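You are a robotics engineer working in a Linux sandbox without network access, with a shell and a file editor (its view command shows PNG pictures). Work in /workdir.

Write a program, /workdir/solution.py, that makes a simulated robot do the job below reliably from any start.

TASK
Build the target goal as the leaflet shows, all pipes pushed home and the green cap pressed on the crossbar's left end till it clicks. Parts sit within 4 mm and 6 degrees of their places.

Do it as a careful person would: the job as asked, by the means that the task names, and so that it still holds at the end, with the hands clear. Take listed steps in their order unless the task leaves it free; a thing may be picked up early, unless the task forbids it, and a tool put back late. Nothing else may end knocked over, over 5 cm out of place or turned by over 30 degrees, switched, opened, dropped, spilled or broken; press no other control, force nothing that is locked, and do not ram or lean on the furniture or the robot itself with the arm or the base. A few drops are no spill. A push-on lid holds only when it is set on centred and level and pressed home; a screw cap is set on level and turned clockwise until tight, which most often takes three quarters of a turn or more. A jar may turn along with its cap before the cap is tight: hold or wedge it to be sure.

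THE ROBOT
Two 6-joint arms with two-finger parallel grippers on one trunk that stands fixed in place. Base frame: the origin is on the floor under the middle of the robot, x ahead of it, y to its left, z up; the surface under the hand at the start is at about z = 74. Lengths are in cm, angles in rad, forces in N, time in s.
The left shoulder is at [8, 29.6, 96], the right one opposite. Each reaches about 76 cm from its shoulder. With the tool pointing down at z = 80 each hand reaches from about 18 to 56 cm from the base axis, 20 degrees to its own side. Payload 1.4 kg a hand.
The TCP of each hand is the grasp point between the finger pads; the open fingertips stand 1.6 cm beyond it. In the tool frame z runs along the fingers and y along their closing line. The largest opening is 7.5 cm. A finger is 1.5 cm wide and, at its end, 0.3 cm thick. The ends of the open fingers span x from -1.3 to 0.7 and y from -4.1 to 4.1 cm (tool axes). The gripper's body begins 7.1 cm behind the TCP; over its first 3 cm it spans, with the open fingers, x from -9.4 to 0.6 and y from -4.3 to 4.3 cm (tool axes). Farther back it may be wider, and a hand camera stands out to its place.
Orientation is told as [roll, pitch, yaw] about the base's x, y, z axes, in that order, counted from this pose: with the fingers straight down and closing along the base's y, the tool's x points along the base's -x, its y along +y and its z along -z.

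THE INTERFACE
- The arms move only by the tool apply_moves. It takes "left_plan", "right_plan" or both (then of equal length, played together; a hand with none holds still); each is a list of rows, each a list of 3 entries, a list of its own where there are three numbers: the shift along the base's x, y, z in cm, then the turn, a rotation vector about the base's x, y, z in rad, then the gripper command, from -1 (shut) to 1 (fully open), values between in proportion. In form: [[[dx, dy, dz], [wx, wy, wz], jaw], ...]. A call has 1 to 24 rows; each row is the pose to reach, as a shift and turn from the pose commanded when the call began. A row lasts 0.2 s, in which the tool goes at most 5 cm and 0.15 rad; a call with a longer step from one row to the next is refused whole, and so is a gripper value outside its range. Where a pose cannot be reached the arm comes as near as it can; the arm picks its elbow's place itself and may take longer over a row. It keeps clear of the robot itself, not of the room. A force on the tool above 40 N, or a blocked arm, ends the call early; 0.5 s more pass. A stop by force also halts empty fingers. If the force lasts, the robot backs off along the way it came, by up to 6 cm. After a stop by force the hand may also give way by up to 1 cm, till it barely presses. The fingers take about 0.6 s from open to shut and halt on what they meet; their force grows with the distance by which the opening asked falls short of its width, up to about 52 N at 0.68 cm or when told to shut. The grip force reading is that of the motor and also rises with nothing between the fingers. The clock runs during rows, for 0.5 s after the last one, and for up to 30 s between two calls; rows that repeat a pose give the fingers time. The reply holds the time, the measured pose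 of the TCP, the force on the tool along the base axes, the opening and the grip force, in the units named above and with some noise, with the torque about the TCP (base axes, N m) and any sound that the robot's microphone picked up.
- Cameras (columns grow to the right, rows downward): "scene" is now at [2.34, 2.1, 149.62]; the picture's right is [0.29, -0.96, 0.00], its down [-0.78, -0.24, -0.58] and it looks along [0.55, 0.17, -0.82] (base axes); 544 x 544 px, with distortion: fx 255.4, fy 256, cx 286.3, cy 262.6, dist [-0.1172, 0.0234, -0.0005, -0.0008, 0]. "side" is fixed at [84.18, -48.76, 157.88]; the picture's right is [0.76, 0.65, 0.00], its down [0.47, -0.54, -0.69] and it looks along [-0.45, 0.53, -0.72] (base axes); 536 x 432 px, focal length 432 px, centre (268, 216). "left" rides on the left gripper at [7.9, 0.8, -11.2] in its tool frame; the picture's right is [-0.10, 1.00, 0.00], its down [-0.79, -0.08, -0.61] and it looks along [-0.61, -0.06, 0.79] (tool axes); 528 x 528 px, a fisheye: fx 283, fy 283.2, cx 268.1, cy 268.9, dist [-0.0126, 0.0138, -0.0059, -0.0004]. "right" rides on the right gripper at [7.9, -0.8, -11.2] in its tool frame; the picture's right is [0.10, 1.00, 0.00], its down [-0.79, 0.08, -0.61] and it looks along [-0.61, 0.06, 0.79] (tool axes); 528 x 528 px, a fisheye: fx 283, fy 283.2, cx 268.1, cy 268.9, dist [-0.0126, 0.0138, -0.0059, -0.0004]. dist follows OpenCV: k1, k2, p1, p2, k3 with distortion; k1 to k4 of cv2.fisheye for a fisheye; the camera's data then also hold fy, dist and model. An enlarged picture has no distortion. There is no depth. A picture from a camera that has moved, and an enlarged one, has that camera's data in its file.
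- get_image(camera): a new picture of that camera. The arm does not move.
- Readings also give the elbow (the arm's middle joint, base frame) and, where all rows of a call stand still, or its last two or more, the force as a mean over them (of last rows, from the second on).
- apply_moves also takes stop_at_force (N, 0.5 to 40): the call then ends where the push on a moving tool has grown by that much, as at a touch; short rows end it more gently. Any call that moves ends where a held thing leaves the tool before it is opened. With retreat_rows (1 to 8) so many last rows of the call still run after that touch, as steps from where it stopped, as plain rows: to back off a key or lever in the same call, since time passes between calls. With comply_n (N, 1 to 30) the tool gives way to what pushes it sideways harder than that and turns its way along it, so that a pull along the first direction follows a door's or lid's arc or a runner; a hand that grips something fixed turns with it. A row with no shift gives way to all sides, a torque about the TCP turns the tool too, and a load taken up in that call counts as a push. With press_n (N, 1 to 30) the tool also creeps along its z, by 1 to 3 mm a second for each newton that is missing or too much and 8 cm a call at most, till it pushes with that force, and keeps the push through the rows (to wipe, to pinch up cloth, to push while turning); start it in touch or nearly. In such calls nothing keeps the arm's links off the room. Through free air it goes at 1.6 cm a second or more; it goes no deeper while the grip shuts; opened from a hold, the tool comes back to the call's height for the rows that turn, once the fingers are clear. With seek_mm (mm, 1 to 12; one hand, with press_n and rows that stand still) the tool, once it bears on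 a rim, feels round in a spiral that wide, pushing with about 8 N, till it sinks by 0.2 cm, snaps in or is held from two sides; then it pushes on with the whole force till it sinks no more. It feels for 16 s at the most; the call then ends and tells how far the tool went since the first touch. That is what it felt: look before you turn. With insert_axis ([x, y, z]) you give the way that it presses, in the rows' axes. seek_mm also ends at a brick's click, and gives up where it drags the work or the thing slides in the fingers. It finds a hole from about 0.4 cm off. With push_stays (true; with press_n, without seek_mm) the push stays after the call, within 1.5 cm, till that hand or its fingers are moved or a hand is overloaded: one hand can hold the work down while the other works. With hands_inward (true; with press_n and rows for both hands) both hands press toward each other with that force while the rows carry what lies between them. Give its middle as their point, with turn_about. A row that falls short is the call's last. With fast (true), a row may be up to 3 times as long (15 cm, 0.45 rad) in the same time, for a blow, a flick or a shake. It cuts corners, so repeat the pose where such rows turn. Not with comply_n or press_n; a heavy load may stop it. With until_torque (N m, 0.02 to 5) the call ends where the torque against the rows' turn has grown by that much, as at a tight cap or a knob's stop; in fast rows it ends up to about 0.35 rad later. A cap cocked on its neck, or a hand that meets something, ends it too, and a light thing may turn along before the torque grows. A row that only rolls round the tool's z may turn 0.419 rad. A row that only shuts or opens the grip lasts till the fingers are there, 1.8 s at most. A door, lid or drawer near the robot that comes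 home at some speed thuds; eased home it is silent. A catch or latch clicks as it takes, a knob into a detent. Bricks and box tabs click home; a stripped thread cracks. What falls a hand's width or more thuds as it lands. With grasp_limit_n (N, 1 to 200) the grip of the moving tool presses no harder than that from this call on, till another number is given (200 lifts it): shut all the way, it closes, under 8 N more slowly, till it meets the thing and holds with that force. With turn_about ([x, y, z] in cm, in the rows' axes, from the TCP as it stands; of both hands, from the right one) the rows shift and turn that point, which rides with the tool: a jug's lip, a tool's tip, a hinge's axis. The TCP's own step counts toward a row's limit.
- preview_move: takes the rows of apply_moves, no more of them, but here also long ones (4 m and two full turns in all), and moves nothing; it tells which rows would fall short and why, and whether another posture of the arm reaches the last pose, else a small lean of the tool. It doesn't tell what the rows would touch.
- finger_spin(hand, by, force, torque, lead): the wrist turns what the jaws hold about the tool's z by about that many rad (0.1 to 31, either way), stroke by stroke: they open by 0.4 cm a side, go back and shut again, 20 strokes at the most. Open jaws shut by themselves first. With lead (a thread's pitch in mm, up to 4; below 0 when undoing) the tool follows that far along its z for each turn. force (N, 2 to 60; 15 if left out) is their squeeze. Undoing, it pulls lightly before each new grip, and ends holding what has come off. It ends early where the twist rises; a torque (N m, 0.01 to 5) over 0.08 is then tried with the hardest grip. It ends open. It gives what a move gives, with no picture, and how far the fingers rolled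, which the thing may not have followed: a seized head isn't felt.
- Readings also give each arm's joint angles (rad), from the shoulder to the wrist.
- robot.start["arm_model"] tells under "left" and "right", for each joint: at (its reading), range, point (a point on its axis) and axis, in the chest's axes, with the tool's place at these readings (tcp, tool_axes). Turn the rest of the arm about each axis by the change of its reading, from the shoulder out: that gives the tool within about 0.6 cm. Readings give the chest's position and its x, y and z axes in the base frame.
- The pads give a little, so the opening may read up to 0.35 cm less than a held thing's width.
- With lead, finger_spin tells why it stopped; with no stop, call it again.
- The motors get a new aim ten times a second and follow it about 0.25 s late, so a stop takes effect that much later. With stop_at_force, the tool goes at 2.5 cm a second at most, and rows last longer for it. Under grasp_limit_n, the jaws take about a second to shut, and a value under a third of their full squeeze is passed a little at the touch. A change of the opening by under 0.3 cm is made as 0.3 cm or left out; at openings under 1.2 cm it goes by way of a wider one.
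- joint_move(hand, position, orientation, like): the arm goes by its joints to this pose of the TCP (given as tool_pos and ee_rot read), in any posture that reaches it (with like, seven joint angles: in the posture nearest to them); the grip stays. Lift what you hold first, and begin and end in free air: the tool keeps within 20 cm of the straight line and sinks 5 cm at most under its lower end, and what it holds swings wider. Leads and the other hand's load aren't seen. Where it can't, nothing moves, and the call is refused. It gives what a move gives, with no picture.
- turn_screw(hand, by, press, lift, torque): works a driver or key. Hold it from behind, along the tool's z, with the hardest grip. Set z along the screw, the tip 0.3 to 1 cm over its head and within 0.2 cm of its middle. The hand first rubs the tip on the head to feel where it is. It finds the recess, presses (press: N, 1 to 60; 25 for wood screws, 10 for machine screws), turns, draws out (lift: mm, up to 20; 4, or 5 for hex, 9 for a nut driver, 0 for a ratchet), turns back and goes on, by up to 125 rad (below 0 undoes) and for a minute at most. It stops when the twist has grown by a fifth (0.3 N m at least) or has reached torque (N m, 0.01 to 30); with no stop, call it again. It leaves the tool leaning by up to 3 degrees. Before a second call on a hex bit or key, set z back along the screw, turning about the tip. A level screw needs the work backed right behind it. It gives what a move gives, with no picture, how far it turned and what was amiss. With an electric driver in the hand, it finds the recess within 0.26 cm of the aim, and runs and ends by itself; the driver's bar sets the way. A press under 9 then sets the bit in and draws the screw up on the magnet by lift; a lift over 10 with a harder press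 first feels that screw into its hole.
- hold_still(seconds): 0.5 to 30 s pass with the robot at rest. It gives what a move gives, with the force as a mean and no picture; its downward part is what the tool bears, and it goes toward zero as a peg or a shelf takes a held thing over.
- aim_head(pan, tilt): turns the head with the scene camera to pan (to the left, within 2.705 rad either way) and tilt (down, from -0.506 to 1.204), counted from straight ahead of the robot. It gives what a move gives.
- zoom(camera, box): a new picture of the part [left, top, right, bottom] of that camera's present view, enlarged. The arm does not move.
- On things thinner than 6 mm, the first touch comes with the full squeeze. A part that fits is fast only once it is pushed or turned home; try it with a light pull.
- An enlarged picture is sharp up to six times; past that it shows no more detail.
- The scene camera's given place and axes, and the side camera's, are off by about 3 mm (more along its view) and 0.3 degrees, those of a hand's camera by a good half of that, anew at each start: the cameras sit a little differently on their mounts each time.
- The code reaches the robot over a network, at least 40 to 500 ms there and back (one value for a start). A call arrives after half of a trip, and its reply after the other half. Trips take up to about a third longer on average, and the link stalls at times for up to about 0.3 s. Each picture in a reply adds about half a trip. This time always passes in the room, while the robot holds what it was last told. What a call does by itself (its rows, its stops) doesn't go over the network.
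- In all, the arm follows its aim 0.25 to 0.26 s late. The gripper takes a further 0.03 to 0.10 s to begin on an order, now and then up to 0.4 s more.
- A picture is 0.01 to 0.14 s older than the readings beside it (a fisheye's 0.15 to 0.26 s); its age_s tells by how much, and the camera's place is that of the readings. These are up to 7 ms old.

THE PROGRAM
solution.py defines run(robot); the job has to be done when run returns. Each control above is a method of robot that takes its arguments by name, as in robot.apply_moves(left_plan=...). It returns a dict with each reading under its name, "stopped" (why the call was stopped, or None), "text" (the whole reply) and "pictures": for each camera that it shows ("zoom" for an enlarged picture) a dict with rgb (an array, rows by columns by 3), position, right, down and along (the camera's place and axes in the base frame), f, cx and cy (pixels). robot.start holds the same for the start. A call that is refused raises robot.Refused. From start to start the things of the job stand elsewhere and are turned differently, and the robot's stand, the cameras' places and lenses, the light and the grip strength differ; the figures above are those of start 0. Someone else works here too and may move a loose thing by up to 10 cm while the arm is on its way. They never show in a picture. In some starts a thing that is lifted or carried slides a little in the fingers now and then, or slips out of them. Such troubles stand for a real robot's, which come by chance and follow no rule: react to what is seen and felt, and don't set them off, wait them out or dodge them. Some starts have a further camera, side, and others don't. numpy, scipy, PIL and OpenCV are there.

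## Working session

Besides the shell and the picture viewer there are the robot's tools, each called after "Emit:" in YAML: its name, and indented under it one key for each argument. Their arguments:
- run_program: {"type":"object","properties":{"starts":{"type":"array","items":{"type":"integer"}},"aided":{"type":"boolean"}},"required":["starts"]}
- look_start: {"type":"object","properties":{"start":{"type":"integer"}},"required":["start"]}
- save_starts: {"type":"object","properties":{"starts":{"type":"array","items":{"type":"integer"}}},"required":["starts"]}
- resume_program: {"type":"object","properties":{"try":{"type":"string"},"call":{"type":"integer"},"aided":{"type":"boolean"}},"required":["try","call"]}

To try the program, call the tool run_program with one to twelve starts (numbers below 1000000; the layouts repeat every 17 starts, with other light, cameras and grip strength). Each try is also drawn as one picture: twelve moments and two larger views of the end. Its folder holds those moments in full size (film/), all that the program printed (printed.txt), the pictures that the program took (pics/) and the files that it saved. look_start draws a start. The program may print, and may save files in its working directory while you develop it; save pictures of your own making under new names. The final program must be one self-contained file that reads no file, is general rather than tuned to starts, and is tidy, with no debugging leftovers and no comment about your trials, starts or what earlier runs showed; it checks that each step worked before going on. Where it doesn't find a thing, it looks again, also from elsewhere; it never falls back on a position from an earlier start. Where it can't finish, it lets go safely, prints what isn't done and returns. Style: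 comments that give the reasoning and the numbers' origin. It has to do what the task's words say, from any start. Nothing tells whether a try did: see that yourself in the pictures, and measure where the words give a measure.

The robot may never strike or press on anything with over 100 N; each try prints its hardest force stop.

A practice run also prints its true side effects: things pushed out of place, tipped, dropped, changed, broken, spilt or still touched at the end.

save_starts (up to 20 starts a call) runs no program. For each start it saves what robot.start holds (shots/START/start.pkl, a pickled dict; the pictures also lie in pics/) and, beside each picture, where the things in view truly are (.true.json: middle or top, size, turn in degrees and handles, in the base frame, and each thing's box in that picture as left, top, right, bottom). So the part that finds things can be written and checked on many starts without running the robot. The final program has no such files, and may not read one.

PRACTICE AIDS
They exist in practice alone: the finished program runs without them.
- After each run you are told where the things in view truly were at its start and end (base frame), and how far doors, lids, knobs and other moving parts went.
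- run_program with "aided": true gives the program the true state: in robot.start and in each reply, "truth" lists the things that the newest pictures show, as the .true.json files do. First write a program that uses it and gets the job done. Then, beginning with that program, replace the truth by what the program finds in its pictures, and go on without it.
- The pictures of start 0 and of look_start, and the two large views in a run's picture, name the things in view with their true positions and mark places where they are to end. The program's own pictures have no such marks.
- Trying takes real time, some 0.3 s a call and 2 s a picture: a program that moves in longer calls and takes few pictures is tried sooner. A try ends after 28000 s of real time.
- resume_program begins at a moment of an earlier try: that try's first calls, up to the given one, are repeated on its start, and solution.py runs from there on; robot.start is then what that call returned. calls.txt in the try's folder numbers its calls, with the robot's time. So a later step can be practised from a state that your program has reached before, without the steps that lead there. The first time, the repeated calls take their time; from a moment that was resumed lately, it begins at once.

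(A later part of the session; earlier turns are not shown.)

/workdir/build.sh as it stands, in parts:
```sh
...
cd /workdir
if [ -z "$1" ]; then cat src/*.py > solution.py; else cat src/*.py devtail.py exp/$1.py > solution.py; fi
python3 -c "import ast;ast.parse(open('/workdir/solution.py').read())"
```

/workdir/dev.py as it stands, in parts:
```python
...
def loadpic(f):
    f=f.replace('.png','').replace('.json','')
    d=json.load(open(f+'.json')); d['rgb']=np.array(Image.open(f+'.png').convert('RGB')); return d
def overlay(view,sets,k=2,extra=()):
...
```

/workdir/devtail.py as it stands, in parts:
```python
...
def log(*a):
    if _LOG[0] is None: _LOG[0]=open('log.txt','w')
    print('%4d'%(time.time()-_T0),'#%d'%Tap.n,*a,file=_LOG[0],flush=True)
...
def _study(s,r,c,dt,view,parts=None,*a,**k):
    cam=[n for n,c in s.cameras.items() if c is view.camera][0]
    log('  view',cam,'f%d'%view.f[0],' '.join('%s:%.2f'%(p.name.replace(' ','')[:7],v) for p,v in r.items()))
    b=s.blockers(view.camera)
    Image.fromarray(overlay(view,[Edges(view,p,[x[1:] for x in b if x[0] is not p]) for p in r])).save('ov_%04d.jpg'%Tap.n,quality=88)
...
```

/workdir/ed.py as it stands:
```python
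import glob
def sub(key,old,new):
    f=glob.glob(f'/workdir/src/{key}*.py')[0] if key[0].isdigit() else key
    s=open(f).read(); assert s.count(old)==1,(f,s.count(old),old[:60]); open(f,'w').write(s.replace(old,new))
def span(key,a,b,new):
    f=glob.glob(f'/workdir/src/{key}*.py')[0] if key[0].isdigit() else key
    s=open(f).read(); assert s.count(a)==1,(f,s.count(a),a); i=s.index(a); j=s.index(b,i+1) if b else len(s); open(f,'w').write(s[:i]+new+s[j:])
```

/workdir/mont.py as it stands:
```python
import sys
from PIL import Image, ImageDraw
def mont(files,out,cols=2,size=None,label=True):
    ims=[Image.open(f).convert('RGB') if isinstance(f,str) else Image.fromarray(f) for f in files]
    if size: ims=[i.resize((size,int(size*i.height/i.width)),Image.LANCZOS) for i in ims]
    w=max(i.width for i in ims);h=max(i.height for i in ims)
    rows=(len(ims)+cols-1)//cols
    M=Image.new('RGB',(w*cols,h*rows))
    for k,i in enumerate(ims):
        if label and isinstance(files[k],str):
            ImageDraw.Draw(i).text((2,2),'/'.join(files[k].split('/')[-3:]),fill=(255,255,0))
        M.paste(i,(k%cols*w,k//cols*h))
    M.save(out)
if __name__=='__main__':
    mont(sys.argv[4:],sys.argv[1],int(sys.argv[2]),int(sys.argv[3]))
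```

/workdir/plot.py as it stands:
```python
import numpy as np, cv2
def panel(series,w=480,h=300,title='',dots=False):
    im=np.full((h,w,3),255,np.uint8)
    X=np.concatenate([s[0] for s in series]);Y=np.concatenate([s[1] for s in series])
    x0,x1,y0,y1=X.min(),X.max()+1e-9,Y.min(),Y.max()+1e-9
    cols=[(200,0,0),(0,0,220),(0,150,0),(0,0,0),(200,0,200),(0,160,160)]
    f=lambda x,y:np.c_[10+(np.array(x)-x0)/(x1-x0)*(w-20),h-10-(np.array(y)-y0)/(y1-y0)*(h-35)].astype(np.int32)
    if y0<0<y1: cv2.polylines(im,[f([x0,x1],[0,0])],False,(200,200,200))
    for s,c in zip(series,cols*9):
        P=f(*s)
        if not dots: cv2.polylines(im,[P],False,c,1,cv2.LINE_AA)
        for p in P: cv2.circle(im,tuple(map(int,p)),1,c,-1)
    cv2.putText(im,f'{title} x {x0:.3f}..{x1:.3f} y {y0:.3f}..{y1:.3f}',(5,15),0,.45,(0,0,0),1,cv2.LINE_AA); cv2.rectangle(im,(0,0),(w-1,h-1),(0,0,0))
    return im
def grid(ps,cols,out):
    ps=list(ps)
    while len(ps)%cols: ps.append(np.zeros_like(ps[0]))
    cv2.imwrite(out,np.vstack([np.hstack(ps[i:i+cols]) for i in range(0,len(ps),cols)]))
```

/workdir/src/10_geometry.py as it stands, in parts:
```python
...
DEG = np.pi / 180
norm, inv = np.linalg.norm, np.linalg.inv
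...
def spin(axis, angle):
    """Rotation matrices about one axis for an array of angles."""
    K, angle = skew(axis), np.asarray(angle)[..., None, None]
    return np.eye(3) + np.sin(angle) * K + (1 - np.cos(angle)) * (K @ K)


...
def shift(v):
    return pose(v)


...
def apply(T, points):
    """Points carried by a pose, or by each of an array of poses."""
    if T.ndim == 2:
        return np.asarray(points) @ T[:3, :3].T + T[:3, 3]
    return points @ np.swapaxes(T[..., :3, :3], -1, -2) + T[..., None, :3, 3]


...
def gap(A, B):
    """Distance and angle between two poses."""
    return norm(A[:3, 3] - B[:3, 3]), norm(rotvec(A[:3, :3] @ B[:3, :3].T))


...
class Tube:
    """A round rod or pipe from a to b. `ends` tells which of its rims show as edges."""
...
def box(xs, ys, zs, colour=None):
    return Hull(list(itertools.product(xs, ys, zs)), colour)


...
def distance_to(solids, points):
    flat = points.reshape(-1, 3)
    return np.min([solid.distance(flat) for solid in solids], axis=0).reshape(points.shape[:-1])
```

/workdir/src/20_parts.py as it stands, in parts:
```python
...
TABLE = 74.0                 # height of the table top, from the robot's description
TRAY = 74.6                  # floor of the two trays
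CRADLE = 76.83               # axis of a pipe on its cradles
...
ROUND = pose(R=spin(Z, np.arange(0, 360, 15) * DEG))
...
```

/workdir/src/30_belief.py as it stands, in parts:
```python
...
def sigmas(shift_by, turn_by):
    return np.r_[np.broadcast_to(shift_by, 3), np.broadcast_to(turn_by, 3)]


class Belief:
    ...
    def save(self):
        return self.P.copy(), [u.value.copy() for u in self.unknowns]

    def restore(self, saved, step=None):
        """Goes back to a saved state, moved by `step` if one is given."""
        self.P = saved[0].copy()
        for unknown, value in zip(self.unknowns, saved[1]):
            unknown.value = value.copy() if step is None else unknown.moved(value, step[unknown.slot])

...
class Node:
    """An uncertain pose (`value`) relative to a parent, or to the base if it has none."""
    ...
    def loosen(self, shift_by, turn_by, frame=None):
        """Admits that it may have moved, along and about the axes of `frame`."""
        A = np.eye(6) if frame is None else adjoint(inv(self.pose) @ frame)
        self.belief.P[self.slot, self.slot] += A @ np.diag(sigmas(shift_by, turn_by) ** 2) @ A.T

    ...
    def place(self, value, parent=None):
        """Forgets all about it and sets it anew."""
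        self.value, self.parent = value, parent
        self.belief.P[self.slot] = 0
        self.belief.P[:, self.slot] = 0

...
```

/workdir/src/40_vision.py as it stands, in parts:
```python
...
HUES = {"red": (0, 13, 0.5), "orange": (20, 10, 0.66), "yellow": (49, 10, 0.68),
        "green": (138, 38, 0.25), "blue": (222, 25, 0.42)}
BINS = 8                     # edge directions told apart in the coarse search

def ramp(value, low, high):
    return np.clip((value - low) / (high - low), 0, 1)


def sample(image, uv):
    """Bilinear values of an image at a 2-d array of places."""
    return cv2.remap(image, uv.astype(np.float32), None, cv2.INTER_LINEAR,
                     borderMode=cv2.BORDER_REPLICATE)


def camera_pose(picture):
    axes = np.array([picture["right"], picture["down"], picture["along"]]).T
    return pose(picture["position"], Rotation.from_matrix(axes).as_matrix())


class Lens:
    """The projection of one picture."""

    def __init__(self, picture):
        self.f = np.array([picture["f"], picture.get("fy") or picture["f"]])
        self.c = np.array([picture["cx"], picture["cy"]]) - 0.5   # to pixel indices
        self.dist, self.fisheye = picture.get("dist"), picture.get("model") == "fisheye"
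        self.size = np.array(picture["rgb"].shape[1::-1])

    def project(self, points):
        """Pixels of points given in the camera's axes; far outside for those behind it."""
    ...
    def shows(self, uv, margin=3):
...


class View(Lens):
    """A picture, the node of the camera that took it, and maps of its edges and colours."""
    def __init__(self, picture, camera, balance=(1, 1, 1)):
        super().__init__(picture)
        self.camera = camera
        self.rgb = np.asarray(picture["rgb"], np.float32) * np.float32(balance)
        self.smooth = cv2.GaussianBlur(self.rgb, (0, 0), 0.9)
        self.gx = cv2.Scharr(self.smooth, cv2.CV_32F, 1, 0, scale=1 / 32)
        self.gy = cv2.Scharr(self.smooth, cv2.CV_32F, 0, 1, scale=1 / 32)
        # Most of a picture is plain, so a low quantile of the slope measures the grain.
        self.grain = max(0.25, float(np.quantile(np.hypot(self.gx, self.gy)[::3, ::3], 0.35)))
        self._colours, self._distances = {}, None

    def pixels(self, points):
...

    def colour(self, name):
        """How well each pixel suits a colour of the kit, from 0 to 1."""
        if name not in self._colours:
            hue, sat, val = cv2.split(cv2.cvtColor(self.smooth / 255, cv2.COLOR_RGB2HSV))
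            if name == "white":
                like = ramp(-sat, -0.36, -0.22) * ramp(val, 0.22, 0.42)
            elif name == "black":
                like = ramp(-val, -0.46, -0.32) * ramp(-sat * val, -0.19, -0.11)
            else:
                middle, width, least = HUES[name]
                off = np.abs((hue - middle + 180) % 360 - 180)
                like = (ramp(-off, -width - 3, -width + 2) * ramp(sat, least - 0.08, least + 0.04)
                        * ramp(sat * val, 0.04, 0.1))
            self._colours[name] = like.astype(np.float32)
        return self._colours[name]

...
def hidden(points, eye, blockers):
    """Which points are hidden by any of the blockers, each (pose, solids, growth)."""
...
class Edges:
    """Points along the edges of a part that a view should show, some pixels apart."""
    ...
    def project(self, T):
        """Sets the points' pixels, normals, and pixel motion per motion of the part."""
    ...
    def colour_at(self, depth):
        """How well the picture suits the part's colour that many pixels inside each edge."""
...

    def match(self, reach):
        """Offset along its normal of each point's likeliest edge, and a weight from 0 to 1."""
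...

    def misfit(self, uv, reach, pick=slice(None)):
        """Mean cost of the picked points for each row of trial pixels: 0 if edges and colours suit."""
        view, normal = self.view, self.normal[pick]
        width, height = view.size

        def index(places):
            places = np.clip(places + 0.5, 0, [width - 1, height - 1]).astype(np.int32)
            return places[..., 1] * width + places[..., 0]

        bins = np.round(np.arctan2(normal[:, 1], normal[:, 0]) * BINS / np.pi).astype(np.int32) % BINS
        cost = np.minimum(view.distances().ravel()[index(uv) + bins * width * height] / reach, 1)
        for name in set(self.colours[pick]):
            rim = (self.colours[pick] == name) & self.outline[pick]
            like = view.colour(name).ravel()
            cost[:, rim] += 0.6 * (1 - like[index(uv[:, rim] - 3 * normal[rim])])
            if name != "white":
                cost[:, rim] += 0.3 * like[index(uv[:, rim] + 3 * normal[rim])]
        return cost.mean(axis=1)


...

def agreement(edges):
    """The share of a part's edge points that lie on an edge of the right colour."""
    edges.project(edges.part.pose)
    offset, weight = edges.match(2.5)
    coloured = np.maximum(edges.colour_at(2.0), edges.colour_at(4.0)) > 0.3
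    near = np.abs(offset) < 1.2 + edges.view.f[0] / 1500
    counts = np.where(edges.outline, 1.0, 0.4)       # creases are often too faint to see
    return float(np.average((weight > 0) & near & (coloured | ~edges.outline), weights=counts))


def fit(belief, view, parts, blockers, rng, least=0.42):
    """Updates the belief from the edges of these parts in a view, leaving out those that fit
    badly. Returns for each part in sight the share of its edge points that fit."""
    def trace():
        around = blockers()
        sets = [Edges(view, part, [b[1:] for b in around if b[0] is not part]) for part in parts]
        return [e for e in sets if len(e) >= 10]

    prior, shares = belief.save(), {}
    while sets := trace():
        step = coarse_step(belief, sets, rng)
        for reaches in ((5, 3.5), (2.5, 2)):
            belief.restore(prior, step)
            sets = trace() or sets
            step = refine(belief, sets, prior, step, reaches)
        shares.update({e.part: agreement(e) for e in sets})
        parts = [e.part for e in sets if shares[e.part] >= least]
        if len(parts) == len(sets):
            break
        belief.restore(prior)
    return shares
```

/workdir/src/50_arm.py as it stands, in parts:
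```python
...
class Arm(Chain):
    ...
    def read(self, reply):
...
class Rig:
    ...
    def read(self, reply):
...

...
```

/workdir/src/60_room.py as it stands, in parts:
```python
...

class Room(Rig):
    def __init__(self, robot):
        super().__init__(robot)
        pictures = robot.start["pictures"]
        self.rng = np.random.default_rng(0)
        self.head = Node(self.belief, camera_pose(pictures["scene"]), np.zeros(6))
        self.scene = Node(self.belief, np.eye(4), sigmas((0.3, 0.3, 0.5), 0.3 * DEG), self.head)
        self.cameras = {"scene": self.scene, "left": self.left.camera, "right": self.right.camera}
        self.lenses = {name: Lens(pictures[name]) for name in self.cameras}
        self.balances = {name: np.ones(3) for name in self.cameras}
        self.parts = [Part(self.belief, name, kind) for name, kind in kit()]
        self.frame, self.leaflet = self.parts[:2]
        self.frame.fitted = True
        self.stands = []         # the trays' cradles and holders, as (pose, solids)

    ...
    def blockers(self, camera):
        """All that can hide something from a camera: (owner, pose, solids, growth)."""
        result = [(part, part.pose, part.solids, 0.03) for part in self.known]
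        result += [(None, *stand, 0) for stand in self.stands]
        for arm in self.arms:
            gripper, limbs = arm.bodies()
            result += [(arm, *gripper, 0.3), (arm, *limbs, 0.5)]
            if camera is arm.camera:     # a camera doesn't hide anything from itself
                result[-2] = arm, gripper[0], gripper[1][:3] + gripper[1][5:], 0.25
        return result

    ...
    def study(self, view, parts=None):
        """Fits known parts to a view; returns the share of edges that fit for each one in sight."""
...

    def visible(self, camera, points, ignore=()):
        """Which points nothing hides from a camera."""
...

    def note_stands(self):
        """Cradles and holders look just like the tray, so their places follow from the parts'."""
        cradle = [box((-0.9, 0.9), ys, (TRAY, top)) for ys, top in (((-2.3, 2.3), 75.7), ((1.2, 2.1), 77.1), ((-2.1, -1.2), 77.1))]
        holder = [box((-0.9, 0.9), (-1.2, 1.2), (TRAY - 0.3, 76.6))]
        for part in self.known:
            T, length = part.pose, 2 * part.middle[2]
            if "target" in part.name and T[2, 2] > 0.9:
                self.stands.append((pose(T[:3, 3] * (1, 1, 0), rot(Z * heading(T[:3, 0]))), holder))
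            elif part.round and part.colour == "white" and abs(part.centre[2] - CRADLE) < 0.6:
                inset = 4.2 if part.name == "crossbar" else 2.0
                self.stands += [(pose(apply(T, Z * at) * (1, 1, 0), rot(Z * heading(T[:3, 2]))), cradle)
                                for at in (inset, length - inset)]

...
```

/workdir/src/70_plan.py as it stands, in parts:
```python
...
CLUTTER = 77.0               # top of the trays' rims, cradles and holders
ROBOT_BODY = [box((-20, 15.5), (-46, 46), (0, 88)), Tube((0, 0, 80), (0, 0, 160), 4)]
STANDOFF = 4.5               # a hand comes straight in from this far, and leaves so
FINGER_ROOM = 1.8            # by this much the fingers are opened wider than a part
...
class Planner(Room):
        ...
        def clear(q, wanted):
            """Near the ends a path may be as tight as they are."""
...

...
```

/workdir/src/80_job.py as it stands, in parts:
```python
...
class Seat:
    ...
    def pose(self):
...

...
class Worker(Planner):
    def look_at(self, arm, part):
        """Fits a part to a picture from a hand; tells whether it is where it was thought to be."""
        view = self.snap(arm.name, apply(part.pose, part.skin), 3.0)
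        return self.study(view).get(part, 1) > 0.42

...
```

```bash
cd /workdir && python3 - <<'E'
from ed import *
span('40','def agreement(','def fit(','''def agreement(edges):
    """How well a part lies on edges of the right colour."""
    edges.project(edges.part.pose)
    offset, weight = edges.match(2.5)
    coloured = np.maximum(edges.colour_at(2.0), edges.colour_at(4.0)) > 0.3
    fits = (weight > 0) & (np.abs(offset) < 1.2 + edges.view.f[0] / 1500) & (coloured | ~edges.outline)
    counts = np.where(edges.outline, 1.0, 0.4)       # creases are often too faint to see
    # A pipe's sides fit wherever it is along its axis, so each direction is also judged alone.
    bearing = counts * (edges.normal @ spin(Z, np.arange(BINS) * np.pi / BINS)[:, :2, 0].T).T ** 4
    return Fit(np.average(fits, weights=counts), np.min((bearing @ fits + 1) / (bearing.sum(axis=1) + 2)))


''')
sub('40','''BINS = 8 ''','''# The share of a part's edge points that fit a picture: of all, and in the worst direction.
Fit = namedtuple("Fit", "share worst")
BINS = 8 ''')
sub('40','shares[e.part] >= least','shares[e.part].share >= least')
sub('40','Returns for each part in sight the share of its edge points that fit.','Returns the Fit of each part in sight.')
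sub('60','''        result += [(None, *stand, 0) for stand in self.stands]
''','''        result += [(None, *fixed, 0) for fixed in self.stands + [(np.eye(4), ROBOT_BODY[:1])]]
''')
sub('70','''ROBOT_BODY = [box((-20, 15.5), (-46, 46), (0, 88)), Tube((0, 0, 80), (0, 0, 160), 4)]
''','')
sub('60','''

class Room(Rig):''','''
ROBOT_BODY = [box((-20, 15.5), (-46, 46), (0, 88)), Tube((0, 0, 80), (0, 0, 160), 4)]   # platform, mast
PLACES = np.array(list(itertools.product(range(14, 96), range(-72, 73), [0.0])))    # all within reach


class Room(Rig):''')
sub('60','''    def note_stands(self):''','''    def guesses(self, view, part, rest, places):
        """Tries a part that rests this way at all places and turns. Returns the poses that suit
        a view best, each with its cost."""
        lying_pipe = part.round and part.colour == "white" and rest[2, 2] < 0.5
        support = (TABLE + TRAY) / 2 if part.kind.grasps else TABLE
        height = CRADLE if lying_pipe else support - apply(rest, part.skin)[:, 2].min()
        pivot = apply(rest, part.solids[0].centre)
        rest, marks = shift((*-pivot[:2], height)) @ rest, places + Z * (pivot[2] + height)
        uv = view.pixels(marks)
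        keep = view.shows(uv)
        if not keep.any():
            return []
        scale = view.f[0] / norm(marks[keep].mean(axis=0) - view.camera.pose[:3, 3])     # pixels per cm
        middle = places[np.argmin(norm(uv - view.size / 2, axis=1))]
        keep &= sample(cv2.dilate(view.colour(part.colour), np.ones((int(1.5 * scale),) * 2)), uv[None])[0] > 0.5
        places = places[keep][self.visible(view.camera, marks[keep])]
        cells = [places[(places // 20 == cell).all(axis=1)] for cell in np.unique(places // 20, axis=0)]
        turns = 1 if part.round and abs(rest[2, 2]) > 0.5 else int(12 + 6 * norm(apply(rest, part.skin)[:, :2], axis=1).max())
        trials = []
        for T in pose(R=spin(Z, np.arange(turns) * 2 * np.pi / turns)) @ rest:
            edges = Edges(view, part, T=shift(middle) @ T, spacing=scale * part.reach / 12)
            pick = self.rng.permutation(len(edges))[:70]
            for cell in cells if len(pick) else []:
                edges.project(shift(cell.mean(axis=0)) @ T)
                costs = edges.misfit(view.pixels(cell[:, None] + apply(T, edges.points[pick])), scale, pick)
                trials += [(costs[k], shift(cell[k]) @ T) for k in np.argsort(costs)[:8]]
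        best = []
        for cost, T in sorted(trials, key=lambda trial: trial[0])[:400]:
            points = apply(T, part.skin[::3])
            if len(best) < 8 and all(distance_to(part.solids, apply(inv(B), points)).max() > 1.3 for _, B in best):
                best.append((cost, T))
        return best

    def suppose(self, part, T, view):
        """Puts a part near a pose and fits it to a view; returns how convincing that is, 0 to 1."""
        part.place(T)
        loose = bool(part.kind.grasps)
        part.loosen((0.6, 0.6, 0.4 if loose else 0.08), (0.01 * loose, 0.01 * loose, 0.6 / part.reach), shift(part.centre))
        result = self.study(view, [part]).get(part, Fit(0, 0))
        around = [b[1:] for b in self.blockers(view.camera)]
        points = apply(part.pose, part.skin)
        seen = np.mean(view.shows(view.pixels(points)) & ~hidden(points, view.camera.pose[:3, 3], around))
        return (result.share + result.worst) / 2 * min(0.3 + seen, 0.85 + 0.15 * seen)

    def search(self, part, views, rests, places=PLACES):
        """Looks for a part in some views; tells whether it was found."""
        part.known = False
        trials = [(*guess, view) for view in views for rest in rests for guess in self.guesses(view, part, rest, places)]
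        saved, best = self.belief.save(), (0.5,)
        for _, T, view in sorted(trials, key=lambda trial: trial[0])[:12]:
            score = self.suppose(part, T, view)
            best = max(best, (score, part.pose, view), key=lambda trial: trial[0])
            self.belief.restore(saved)
        part.known = len(best) > 1 and self.suppose(part, *best[1:]) > 0.45
        return part.known

    def note_stands(self):''')
sub('80','self.study(view).get(part, 1) > 0.42','self.study(view).get(part, Fit(1, 1)).share > 0.42')
sub('devtail.py',"'%s:%.2f'%(p.name.replace(' ','')[:7],v)","'%s:%d/%d'%(p.name.replace(' ','')[:6],v[0]*100,v[1]*100)")
E
cat > tmp/f1.py <<'E'
from dev import *
names={'goal frame':'frame','post pad':'pad','tee fitting':'tee','slip cap':'black cap','net panel':'net'}
class R: pass
def test(s,verbose=False):
    d=f'runs/014_start{s}'; r=R(); r.start=pickle.load(open(d+'/start.pkl','rb')); job=Worker(r)
    calls,_=pickle.load(open(d+'/calls.pkl','rb'))
    job.read([c for c in calls if c[1]=='aim_head'][-1][3])
    views=[]
    for f in sorted(glob.glob(d+'/pics/*zoom.png')):
        p=loadpic(f); views.append(View(p,Node(job.belief,camera_pose(p),sigmas((.3,.3,.5),.3*DEG))))
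    L=[]; sup=job.suppose
    def g(part,T,view):
        x=sup(part,T,view); L.append((x,part.centre)); return x
    job.suppose=g; out=[]
    for part in job.parts:
        L.clear(); t=time.time(); ok=job.search(part,views,part.kind.rests[:1]); t=time.time()-t
        tr=[np.array(x['centre']) for x in r.start['truth'] if names.get(x['name'],x['name'])==part.name] or [part.centre]
        e=lambda c:min(norm(c-x) for x in tr)
        good=[(i,x) for i,(x,c) in enumerate(L[:12]) if e(c)<1.6]; bad=[x for x,c in L[:12] if e(c)>=1.6]
        out.append('%s%s r%d %d/%d %.0fs'%('' if ok and e(part.centre)<1.6 else '!!',part.name[:3],good[0][0] if good else -1,100*max([x for i,x in good]+[0]),100*max(bad+[0]),t))
    print(s,' | '.join(out),flush=True)
    ims=[]
    for v in views:
        b=job.blockers(v.camera); ims.append(overlay(v,[Edges(v,p,[x[1:] for x in b if x[0] is not p]) for p in job.known],k=1))
    Image.fromarray(np.hstack(ims)).save(f'tmp/f{s}.png')
for s in sys.argv[1:]: test(int(s))
E
python3 - 17 < tmp/f1.py & python3 - 32 < tmp/f1.py; wait; python3 -c "
from PIL import Image; import numpy as np
Image.fromarray(np.vstack([np.array(Image.open(f'tmp/f{s}.png')) for s in (17,32)])).save('tmp/m.png')"
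```

```text
17 fra r0 80/27 3s | lea r0 82/30 8s | net r0 81/37 4s | cro r0 70/62 8s | yel r0 53/21 0s | !!blu r0 34/28 0s | ora r0 68/17 0s | pad r0 88/87 0s | pad r0 77/81 0s | lon r9 74/61 4s | !!lon r-1 0/56 4s | sho r0 83/59 3s | sho r0 81/59 3s | tee r6 54/51 2s | !!tee r-1 0/56 2s | gre r0 60/34 0s | bla r0 81/43 0s | bla r0 74/52 0s
32 fra r0 78/26 3s | !!lea r-1 0/47 8s | net r0 87/33 6s | cro r0 74/50 8s | yel r0 61/19 0s | blu r0 58/30 0s | ora r0 59/24 0s | pad r0 90/90 0s | pad r0 89/89 0s | lon r1 64/56 4s | !!lon r-1 0/69 5s | sho r0 84/67 4s | !!sho r-1 0/63 4s | !!tee r-1 0/52 2s | !!tee r-1 0/54 2s | gre r0 90/32 0s | bla r0 94/46 0s | bla r0 92/45 0s
```

View /workdir/tmp/m.png

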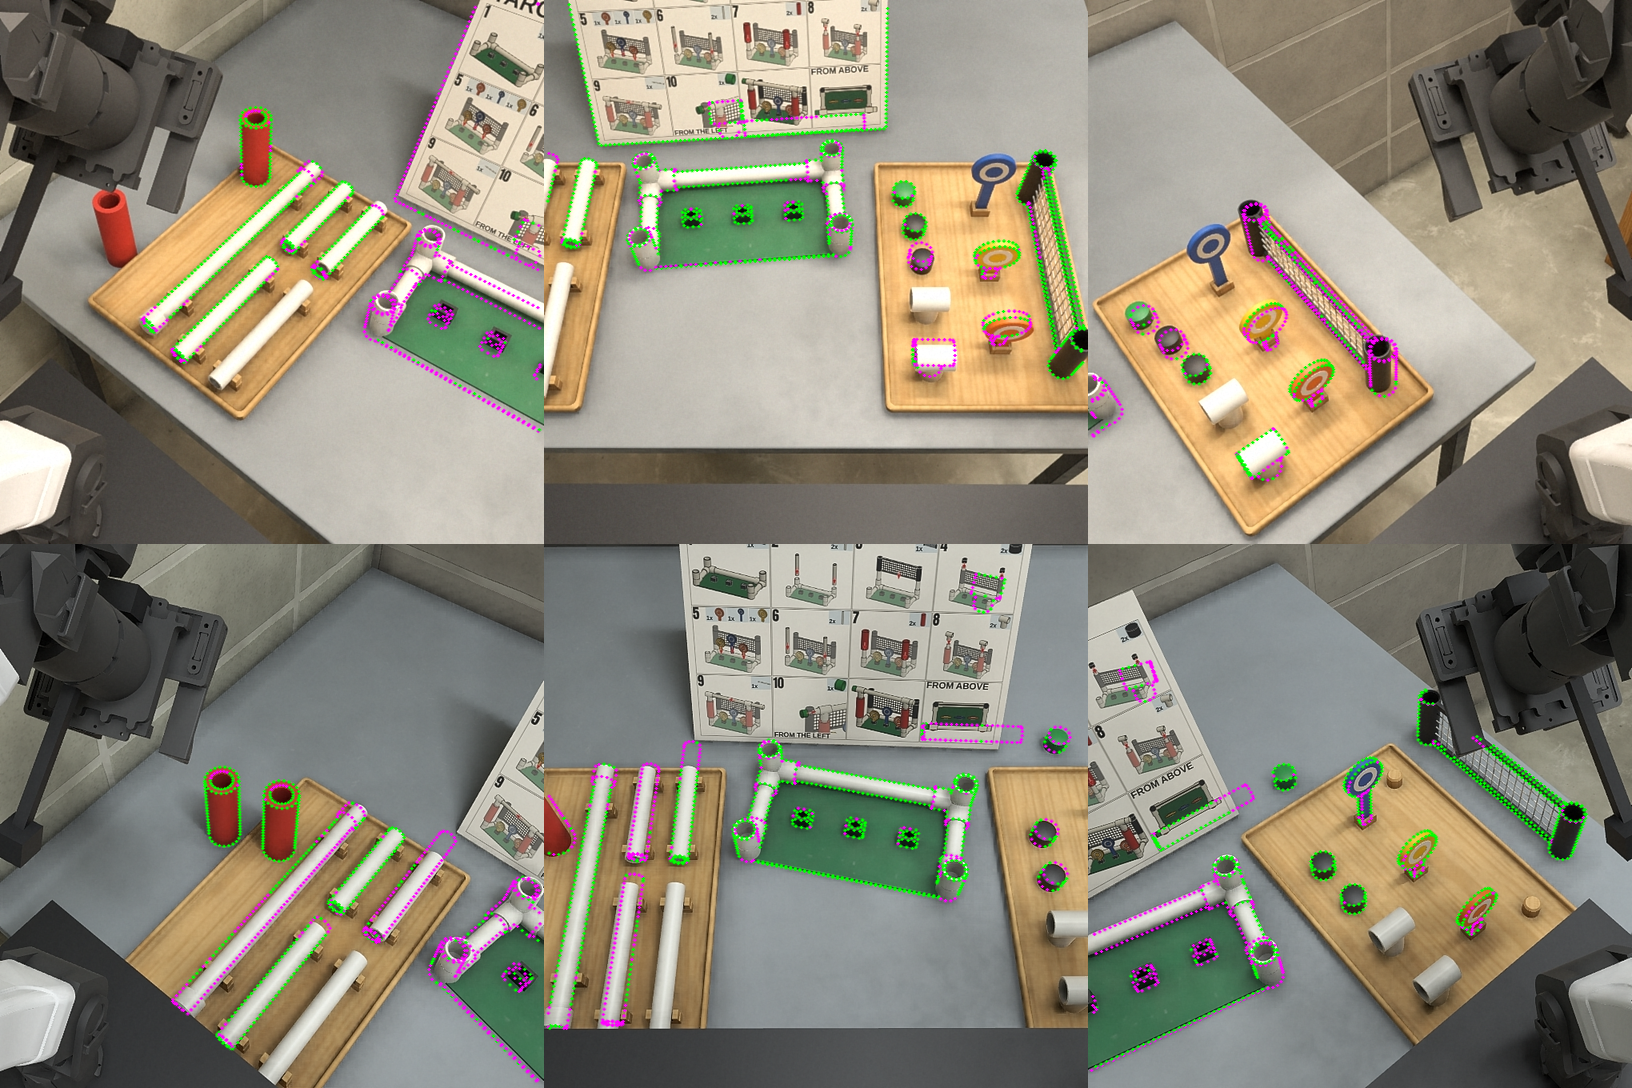

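```bash
cd /workdir && python3 - <<'E'
from dev import *
class R: pass
for s in list(range(0,17,2)):
    r=R(); r.start=pickle.load(open(f'shots/{s}/start.pkl','rb')); job=Worker(r); o=[]
    for n,cam in job.cameras.items():
        v=View(r.start['pictures'][n],cam)
        pts=np.array(list(itertools.product((9,11,13),range(-20,21,4),[85.]))) if n=='scene' else apply(cam.parent.pose,list(itertools.product([0.],(-3,-2,-1,0,1,2,3),(-7.5,-8.5,-9.5))))
        c=np.median(sample(v.smooth,v.pixels(pts)[None])[0],axis=0)
        px=v.smooth.reshape(-1,3); px=px[px.max(1)<248]; w=px.min(1); b=np.median(px[w>np.quantile(w,.97)],axis=0)
        o.append('%s %3d %s W%s'%(n[0],c.mean(),(c/c.mean()).round(2),(b/b.mean()).round(2)))
    print(s,' '.join(o))
E
```

```text
0 s  96 [1.06 1.01 0.93] W[1.08 1.02 0.9 ] l  74 [1.02 1.03 0.95] W[0.99 1.02 1.  ] r  49 [1.04 1.02 0.94] W[1.01 1.01 0.97]
2 s  74 [0.98 1.   1.02] W[1.02 1.01 0.97] l  50 [1.07 1.   0.94] W[1.08 1.01 0.92] r  31 [1.04 1.02 0.94] W[1.04 1.01 0.95]
4 s  71 [0.97 1.   1.03] W[0.97 1.   1.03] l  47 [1.1  0.99 0.91] W[1.08 1.   0.93] r  47 [1.03 1.   0.98] W[0.98 1.   1.02]
6 s  73 [1.   0.98 1.02] W[1.02 0.99 0.99] l  44 [1.03 1.   0.96] W[1.04 1.   0.96] r  29 [1.04 1.03 0.93] W[1.04 1.01 0.96]
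8 s  70 [1.02 1.   0.98] W[1.02 1.   0.98] l  57 [1.04 1.03 0.93] W[1.03 1.01 0.96] r  36 [1.04 1.01 0.95] W[1.03 1.01 0.96]
10 s  78 [1.02 1.   0.98] W[1.04 1.   0.96] l  48 [1.02 1.01 0.97] W[1.02 1.02 0.96] r  48 [1.03 1.01 0.96] W[0.97 1.01 1.02]
12 s  70 [1.   1.01 1.  ] W[1.04 1.02 0.95] l  37 [1.04 1.02 0.94] W[1.05 1.01 0.93] r  48 [1.08 1.   0.92] W[1.03 1.01 0.97]
14 s  77 [0.97 1.02 1.01] W[1.02 1.02 0.96] l  41 [1.08 1.04 0.88] W[1.05 1.02 0.93] r  39 [1.06 1.   0.94] W[1.06 1.01 0.93]
16 s  73 [1.04 0.99 0.96] W[1.08 1.   0.92] l  56 [1.06 1.   0.94] W[1.05 1.01 0.94] r  51 [0.98 1.02 1.  ] W[0.99 1.02 0.99]
```

```bash
cd /workdir && python3 - <<'E'
from ed import *
sub('40','''class Lens:''','''def white_balance(picture):
    """Gains that undo a camera's colour cast: the palest things in sight are white or grey."""
    pixels = np.asarray(picture["rgb"], float).reshape(-1, 3)
    pixels = pixels[pixels.max(axis=1) < 248]
    paleness = pixels.min(axis=1)
    white = np.median(pixels[paleness >= np.quantile(paleness, 0.97)], axis=0)
    return np.clip(white.mean() / white, 0.88, 1.14)


class Lens:''')
sub('60','{name: np.ones(3) for name','{name: white_balance(pictures[name]) for name')
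sub('40','''    def misfit(self, uv, reach, pick=slice(None)):
        """Mean cost of the picked points for each row of trial pixels: 0 if edges and colours suit."""
        view, normal = self.view, self.normal[pick]
        width, height = view.size

        def index(places):
            places = np.clip(places + 0.5, 0, [width - 1, height - 1]).astype(np.int32)
            return places[..., 1] * width + places[..., 0]

''','''    def contrast(self, uv, depth, pick):
        """For each row of trial pixels, how clearly (0 to 1) the part's colour ends at each picked point."""
        inside, outside = (self.view.index(uv + k * depth * self.normal[pick]) for k in (-1, 1))
        result = np.zeros(inside.shape)
        for name in set(self.colours[pick]):
            some, like = self.colours[pick] == name, self.view.colour(name).ravel()
            shade = self.view.paleness.ravel() if name == "white" else like
            result[:, some] = like[inside[:, some]] * ramp(shade[inside[:, some]] - shade[outside[:, some]], 0.05, 0.3)
        return result

    def misfit(self, uv, reach, pick):
        """Mean cost of the picked points for each row of trial pixels: 0 if edges and colours suit."""
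        view, normal, index = self.view, self.normal[pick], self.view.index
''')
sub('40','bins * width * height]','bins * view.size.prod()]')
sub('40','''    def colour(self, name):''','''    def index(self, uv):
        """Indices of the nearest pixels in the flattened picture."""
        uv = np.clip(uv + 0.5, 0, self.size - 1).astype(np.int32)
        return uv[..., 1] * self.size[0] + uv[..., 0]

    def colour(self, name):''')
sub('40','''        self._colours, self._distances''','''        self.paleness = np.log(self.smooth.min(axis=2) + 20)
        self._colours, self._distances''')
sub('40','''    # A pipe's sides fit wherever it is along its axis, so each direction is also judged alone.
    bearing = counts * (edges.normal @ spin(Z, np.arange(BINS) * np.pi / BINS)[:, :2, 0].T).T ** 4
    return Fit(np.average(fits, weights=counts), np.min((bearing @ fits + 1) / (bearing.sum(axis=1) + 2)))
''','''    return Fit(np.average(fits, weights=counts), worst_side(fits[edges.outline], edges.normal[edges.outline]))
''')
sub('40','''def agreement(''','''def worst_side(scores, normals):
    """The lowest mean score among the sides of an outline. A pipe's long sides fit wherever it
    is along its axis, so its ends have to be judged on their own."""
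    sides = np.maximum(normals @ ROUND[::2, :2, 0].T, 0) ** 4
    return np.min((scores @ sides + 0.5) / (sides.sum(axis=0) + 1), axis=-1)


def agreement(''')
span('60','''            edges = Edges(view, part, T=shift(middle)''','''        best = []''','''            edges = Edges(view, part, T=shift(middle) @ T, spacing=scale * part.reach / 12)
            pick = self.rng.permutation(np.flatnonzero(edges.outline))[:60]
            for cell in cells if len(pick) else []:
                edges.project(shift(cell.mean(axis=0)) @ T)
                uv = view.pixels(cell[:, None] + apply(T, edges.points[pick]))
                contrast = edges.contrast(uv, 0.6 * scale, pick)
                costs = edges.misfit(uv, scale, pick) - contrast.mean(axis=1) - worst_side(contrast, edges.normal[pick]) / 2
                trials += [(costs[k], shift(cell[k]) @ T) for k in np.argsort(costs)[:8]]
''')
span('60','''        best = []''','''    def suppose''','''        best = []
        for cost, T in sorted(trials, key=lambda trial: trial[0])[:400]:
            alike = [gap(B @ shift(part.middle), T @ shift(part.middle)) for _, B in best]
            if len(best) < 6 and not any(distance < 2.5 and angle < 1.2 for distance, angle in alike):
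                best.append((cost, T))
        return best

''')
sub('60','''        return (result.share + result.worst) / 2 * min(0.3 + seen, 0.85 + 0.15 * seen)
''','''        edges = Edges(view, part, around, spacing=3)
        rim = edges.outline
        if result.share < 0.42 or rim.sum() < 10:
            return 0
        contrast = edges.contrast(edges.uv[None, rim], 3, rim)[0]
        scores = [*result, contrast.mean(), worst_side(contrast, edges.normal[rim])]
        return np.mean(scores) * min(0.3 + seen, 0.85 + 0.15 * seen)
''')
sub('40','''"blue": (222, 25, 0.42)''','''"blue": (222, 25, 0.36)''')
sub('tmp/f1.py','''sigmas((.3,.3,.5),.3*DEG))))
''','''sigmas((.3,.3,.5),.3*DEG)),job.balances['scene']))
    p=loadpic([f for f in sorted(glob.glob(d+'/pics/*scene.png')) if abs(json.load(open(f[:-3]+'json'))['along'][1])<.1][-1]); wide=[View(p,Node(job.belief,camera_pose(p),sigmas((.3,.3,.5),.3*DEG)),job.balances['scene'])]
''')
sub('tmp/f1.py','job.search(part,views,','job.search(part,wide if part.name=="leaflet" else views,')
E
python3 - 17 20 21 22 24 < tmp/f1.py & python3 - 32 28 29 30 33 < tmp/f1.py; wait
```

```text
32 fra r0 71/0 4s | lea r0 92/34 10s | net r0 83/26 7s | cro r0 85/82 9s | !!yel r0 48/0 0s | !!blu r0 47/0 0s | ora r0 54/0 1s | pad r0 95/95 0s | pad r0 95/39 0s | lon r0 72/59 5s | !!lon r0 51/59 5s | sho r0 77/55 4s | sho r4 68/55 4s | !!tee r1 47/30 2s | !!tee r1 47/37 2s | gre r0 91/30 0s | bla r0 94/43 0s | bla r0 94/42 0s
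17 fra r0 73/0 3s | lea r0 90/40 10s | net r0 57/31 6s | cro r0 79/66 9s | !!yel r0 42/0 0s | !!blu r0 37/0 1s | ora r0 50/0 1s | !!pad r0 94/94 0s | pad r0 88/90 0s | lon r0 70/62 5s | lon r0 71/66 5s | sho r0 77/57 4s | sho r1 73/57 4s | tee r0 55/29 2s | tee r0 51/31 2s | !!gre r-1 0/37 0s | bla r1 79/48 0s | bla r0 65/49 0s
20 fra r0 68/0 3s | lea r0 80/27 9s | net r0 61/32 7s | cro r1 84/69 8s | !!yel r0 42/0 0s | !!blu r0 39/0 0s | !!ora r0 43/0 0s | pad r0 95/94 0s | pad r0 94/93 0s | lon r0 75/53 4s | lon r0 67/53 4s | sho r0 79/49 4s | sho r0 73/50 4s | !!tee r0 44/33 2s | !!tee r0 44/33 2s | !!gre r-1 0/38 0s | bla r0 93/38 0s | bla r0 93/43 0s
28 fra r0 71/0 4s | lea r0 89/89 10s | net r0 79/79 7s | cro r0 83/64 8s | !!yel r0 49/0 0s | blu r0 54/0 0s | ora r0 50/0 0s | pad r0 95/38 0s | pad r0 94/38 0s | lon r0 62/58 4s | lon r0 60/58 4s | sho r0 72/53 4s | sho r0 69/53 4s | !!tee r0 48/28 2s | !!tee r0 47/29 2s | gre r0 54/0 0s | bla r0 94/45 0s | bla r0 93/47 0s
21 fra r0 70/0 4s | lea r0 91/38 10s | net r0 51/0 9s | cro r0 83/63 9s | yel r0 53/0 0s | !!blu r0 45/0 0s | !!ora r0 48/0 0s | pad r0 95/95 0s | !!pad r0 94/95 0s | lon r0 74/51 5s | !!lon r0 59/65 5s | sho r0 79/52 4s | !!sho r-1 0/52 4s | !!tee r0 39/26 2s | !!tee r0 39/22 2s | gre r0 52/32 0s | bla r0 93/38 0s | bla r0 93/38 0s
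29 fra r0 72/0 3s | lea r0 90/49 10s | net r0 80/77 8s | cro r0 83/68 10s | yel r0 53/0 1s | blu r0 55/0 1s | ora r0 52/0 0s | !!pad r-1 0/33 0s | !!pad r-1 0/0 0s | lon r0 75/55 5s | lon r0 75/66 5s | sho r0 80/54 4s | sho r4 69/53 4s | tee r0 67/39 2s | tee r0 63/37 2s | gre r0 88/0 0s | bla r0 93/43 0s | bla r0 93/55 0s
30 fra r0 72/0 4s | lea r0 91/33 10s | net r0 80/80 6s | cro r0 83/67 9s | !!yel r0 46/0 0s | !!blu r0 48/0 0s | ora r0 50/0 0s | !!pad r0 95/95 0s | pad r0 94/81 0s | lon r0 75/64 4s | lon r1 66/66 5s | sho r0 83/50 4s | sho r0 81/48 4s | tee r0 50/25 2s | !!tee r0 46/16 2s | gre r0 55/30 0s | bla r0 94/38 0s | bla r0 92/46 0s
22 fra r0 69/0 4s | lea r0 89/32 10s | net r0 67/22 9s | cro r0 77/62 8s | yel r0 50/0 0s | !!blu r0 44/0 0s | ora r0 51/0 1s | pad r0 95/95 0s | pad r0 94/81 0s | lon r0 68/60 4s | lon r5 62/58 5s | sho r0 76/49 4s | sho r0 73/58 4s | !!tee r0 38/27 2s | !!tee r0 43/23 2s | !!gre r-1 0/43 0s | bla r0 94/35 0s | bla r0 93/37 0s
33 fra r0 68/67 3s | lea r0 91/89 10s | net r0 64/63 9s | cro r0 84/65 9s | !!yel r0 49/0 0s | blu r0 50/0 1s | !!ora r0 46/0 0s | !!pad r0 94/95 0s | pad r0 93/92 0s | lon r0 61/50 5s | lon r0 60/50 5s | sho r1 81/48 4s | sho r1 75/49 4s | tee r0 50/34 2s | !!tee r0 46/33 2s | gre r0 66/28 0s | bla r0 94/31 0s | bla r0 93/31 0s
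24 fra r0 71/0 3s | lea r0 95/90 10s | net r0 77/77 9s | cro r0 86/72 10s | !!yel r2 0/50 0s | blu r0 54/38 1s | !!ora r0 47/0 0s | pad r0 71/57 0s | pad r0 87/87 0s | lon r0 77/50 5s | lon r0 77/66 5s | sho r0 84/49 4s | sho r0 82/49 4s | !!tee r0 49/33 3s | !!tee r0 49/19 3s | gre r0 93/92 0s | !!bla r3 93/93 0s | !!bla r2 93/93 0s
```

```bash
cd /workdir && python3 - <<'E'
from dev import *
ims=[]
for s in (17,20,21,22,28,30):
    d=f'runs/014_start{s}'; st=pickle.load(open(d+'/start.pkl','rb')); b=white_balance(st['pictures']['scene'])
    v=View(loadpic(sorted(glob.glob(d+'/pics/*zoom.png'))[2]),None,b); print(s,b)
    m=sum(v.colour(n)[...,None]*np.array(c) for n,c in dict(green=(0,255,0),blue=(0,0,255),yellow=(255,255,0),orange=(255,128,0),black=(255,0,255),white=(90,90,90)).items())
    ims.append(np.vstack([v.rgb[150:500,:400],m[150:500,:400]]))
im=np.clip(np.vstack([np.hstack(ims[:3]),np.hstack(ims[3:])]),0,255).astype(np.uint8)
Image.fromarray(im).save('tmp/m.png')
E
```

```text
17 [0.961 0.987 1.058]
20 [0.986 1.015 1.   ]
21 [0.945 0.985 1.08 ]
22 [0.951 0.985 1.071]
28 [0.969 0.988 1.046]
30 [0.962 1.004 1.036]
```

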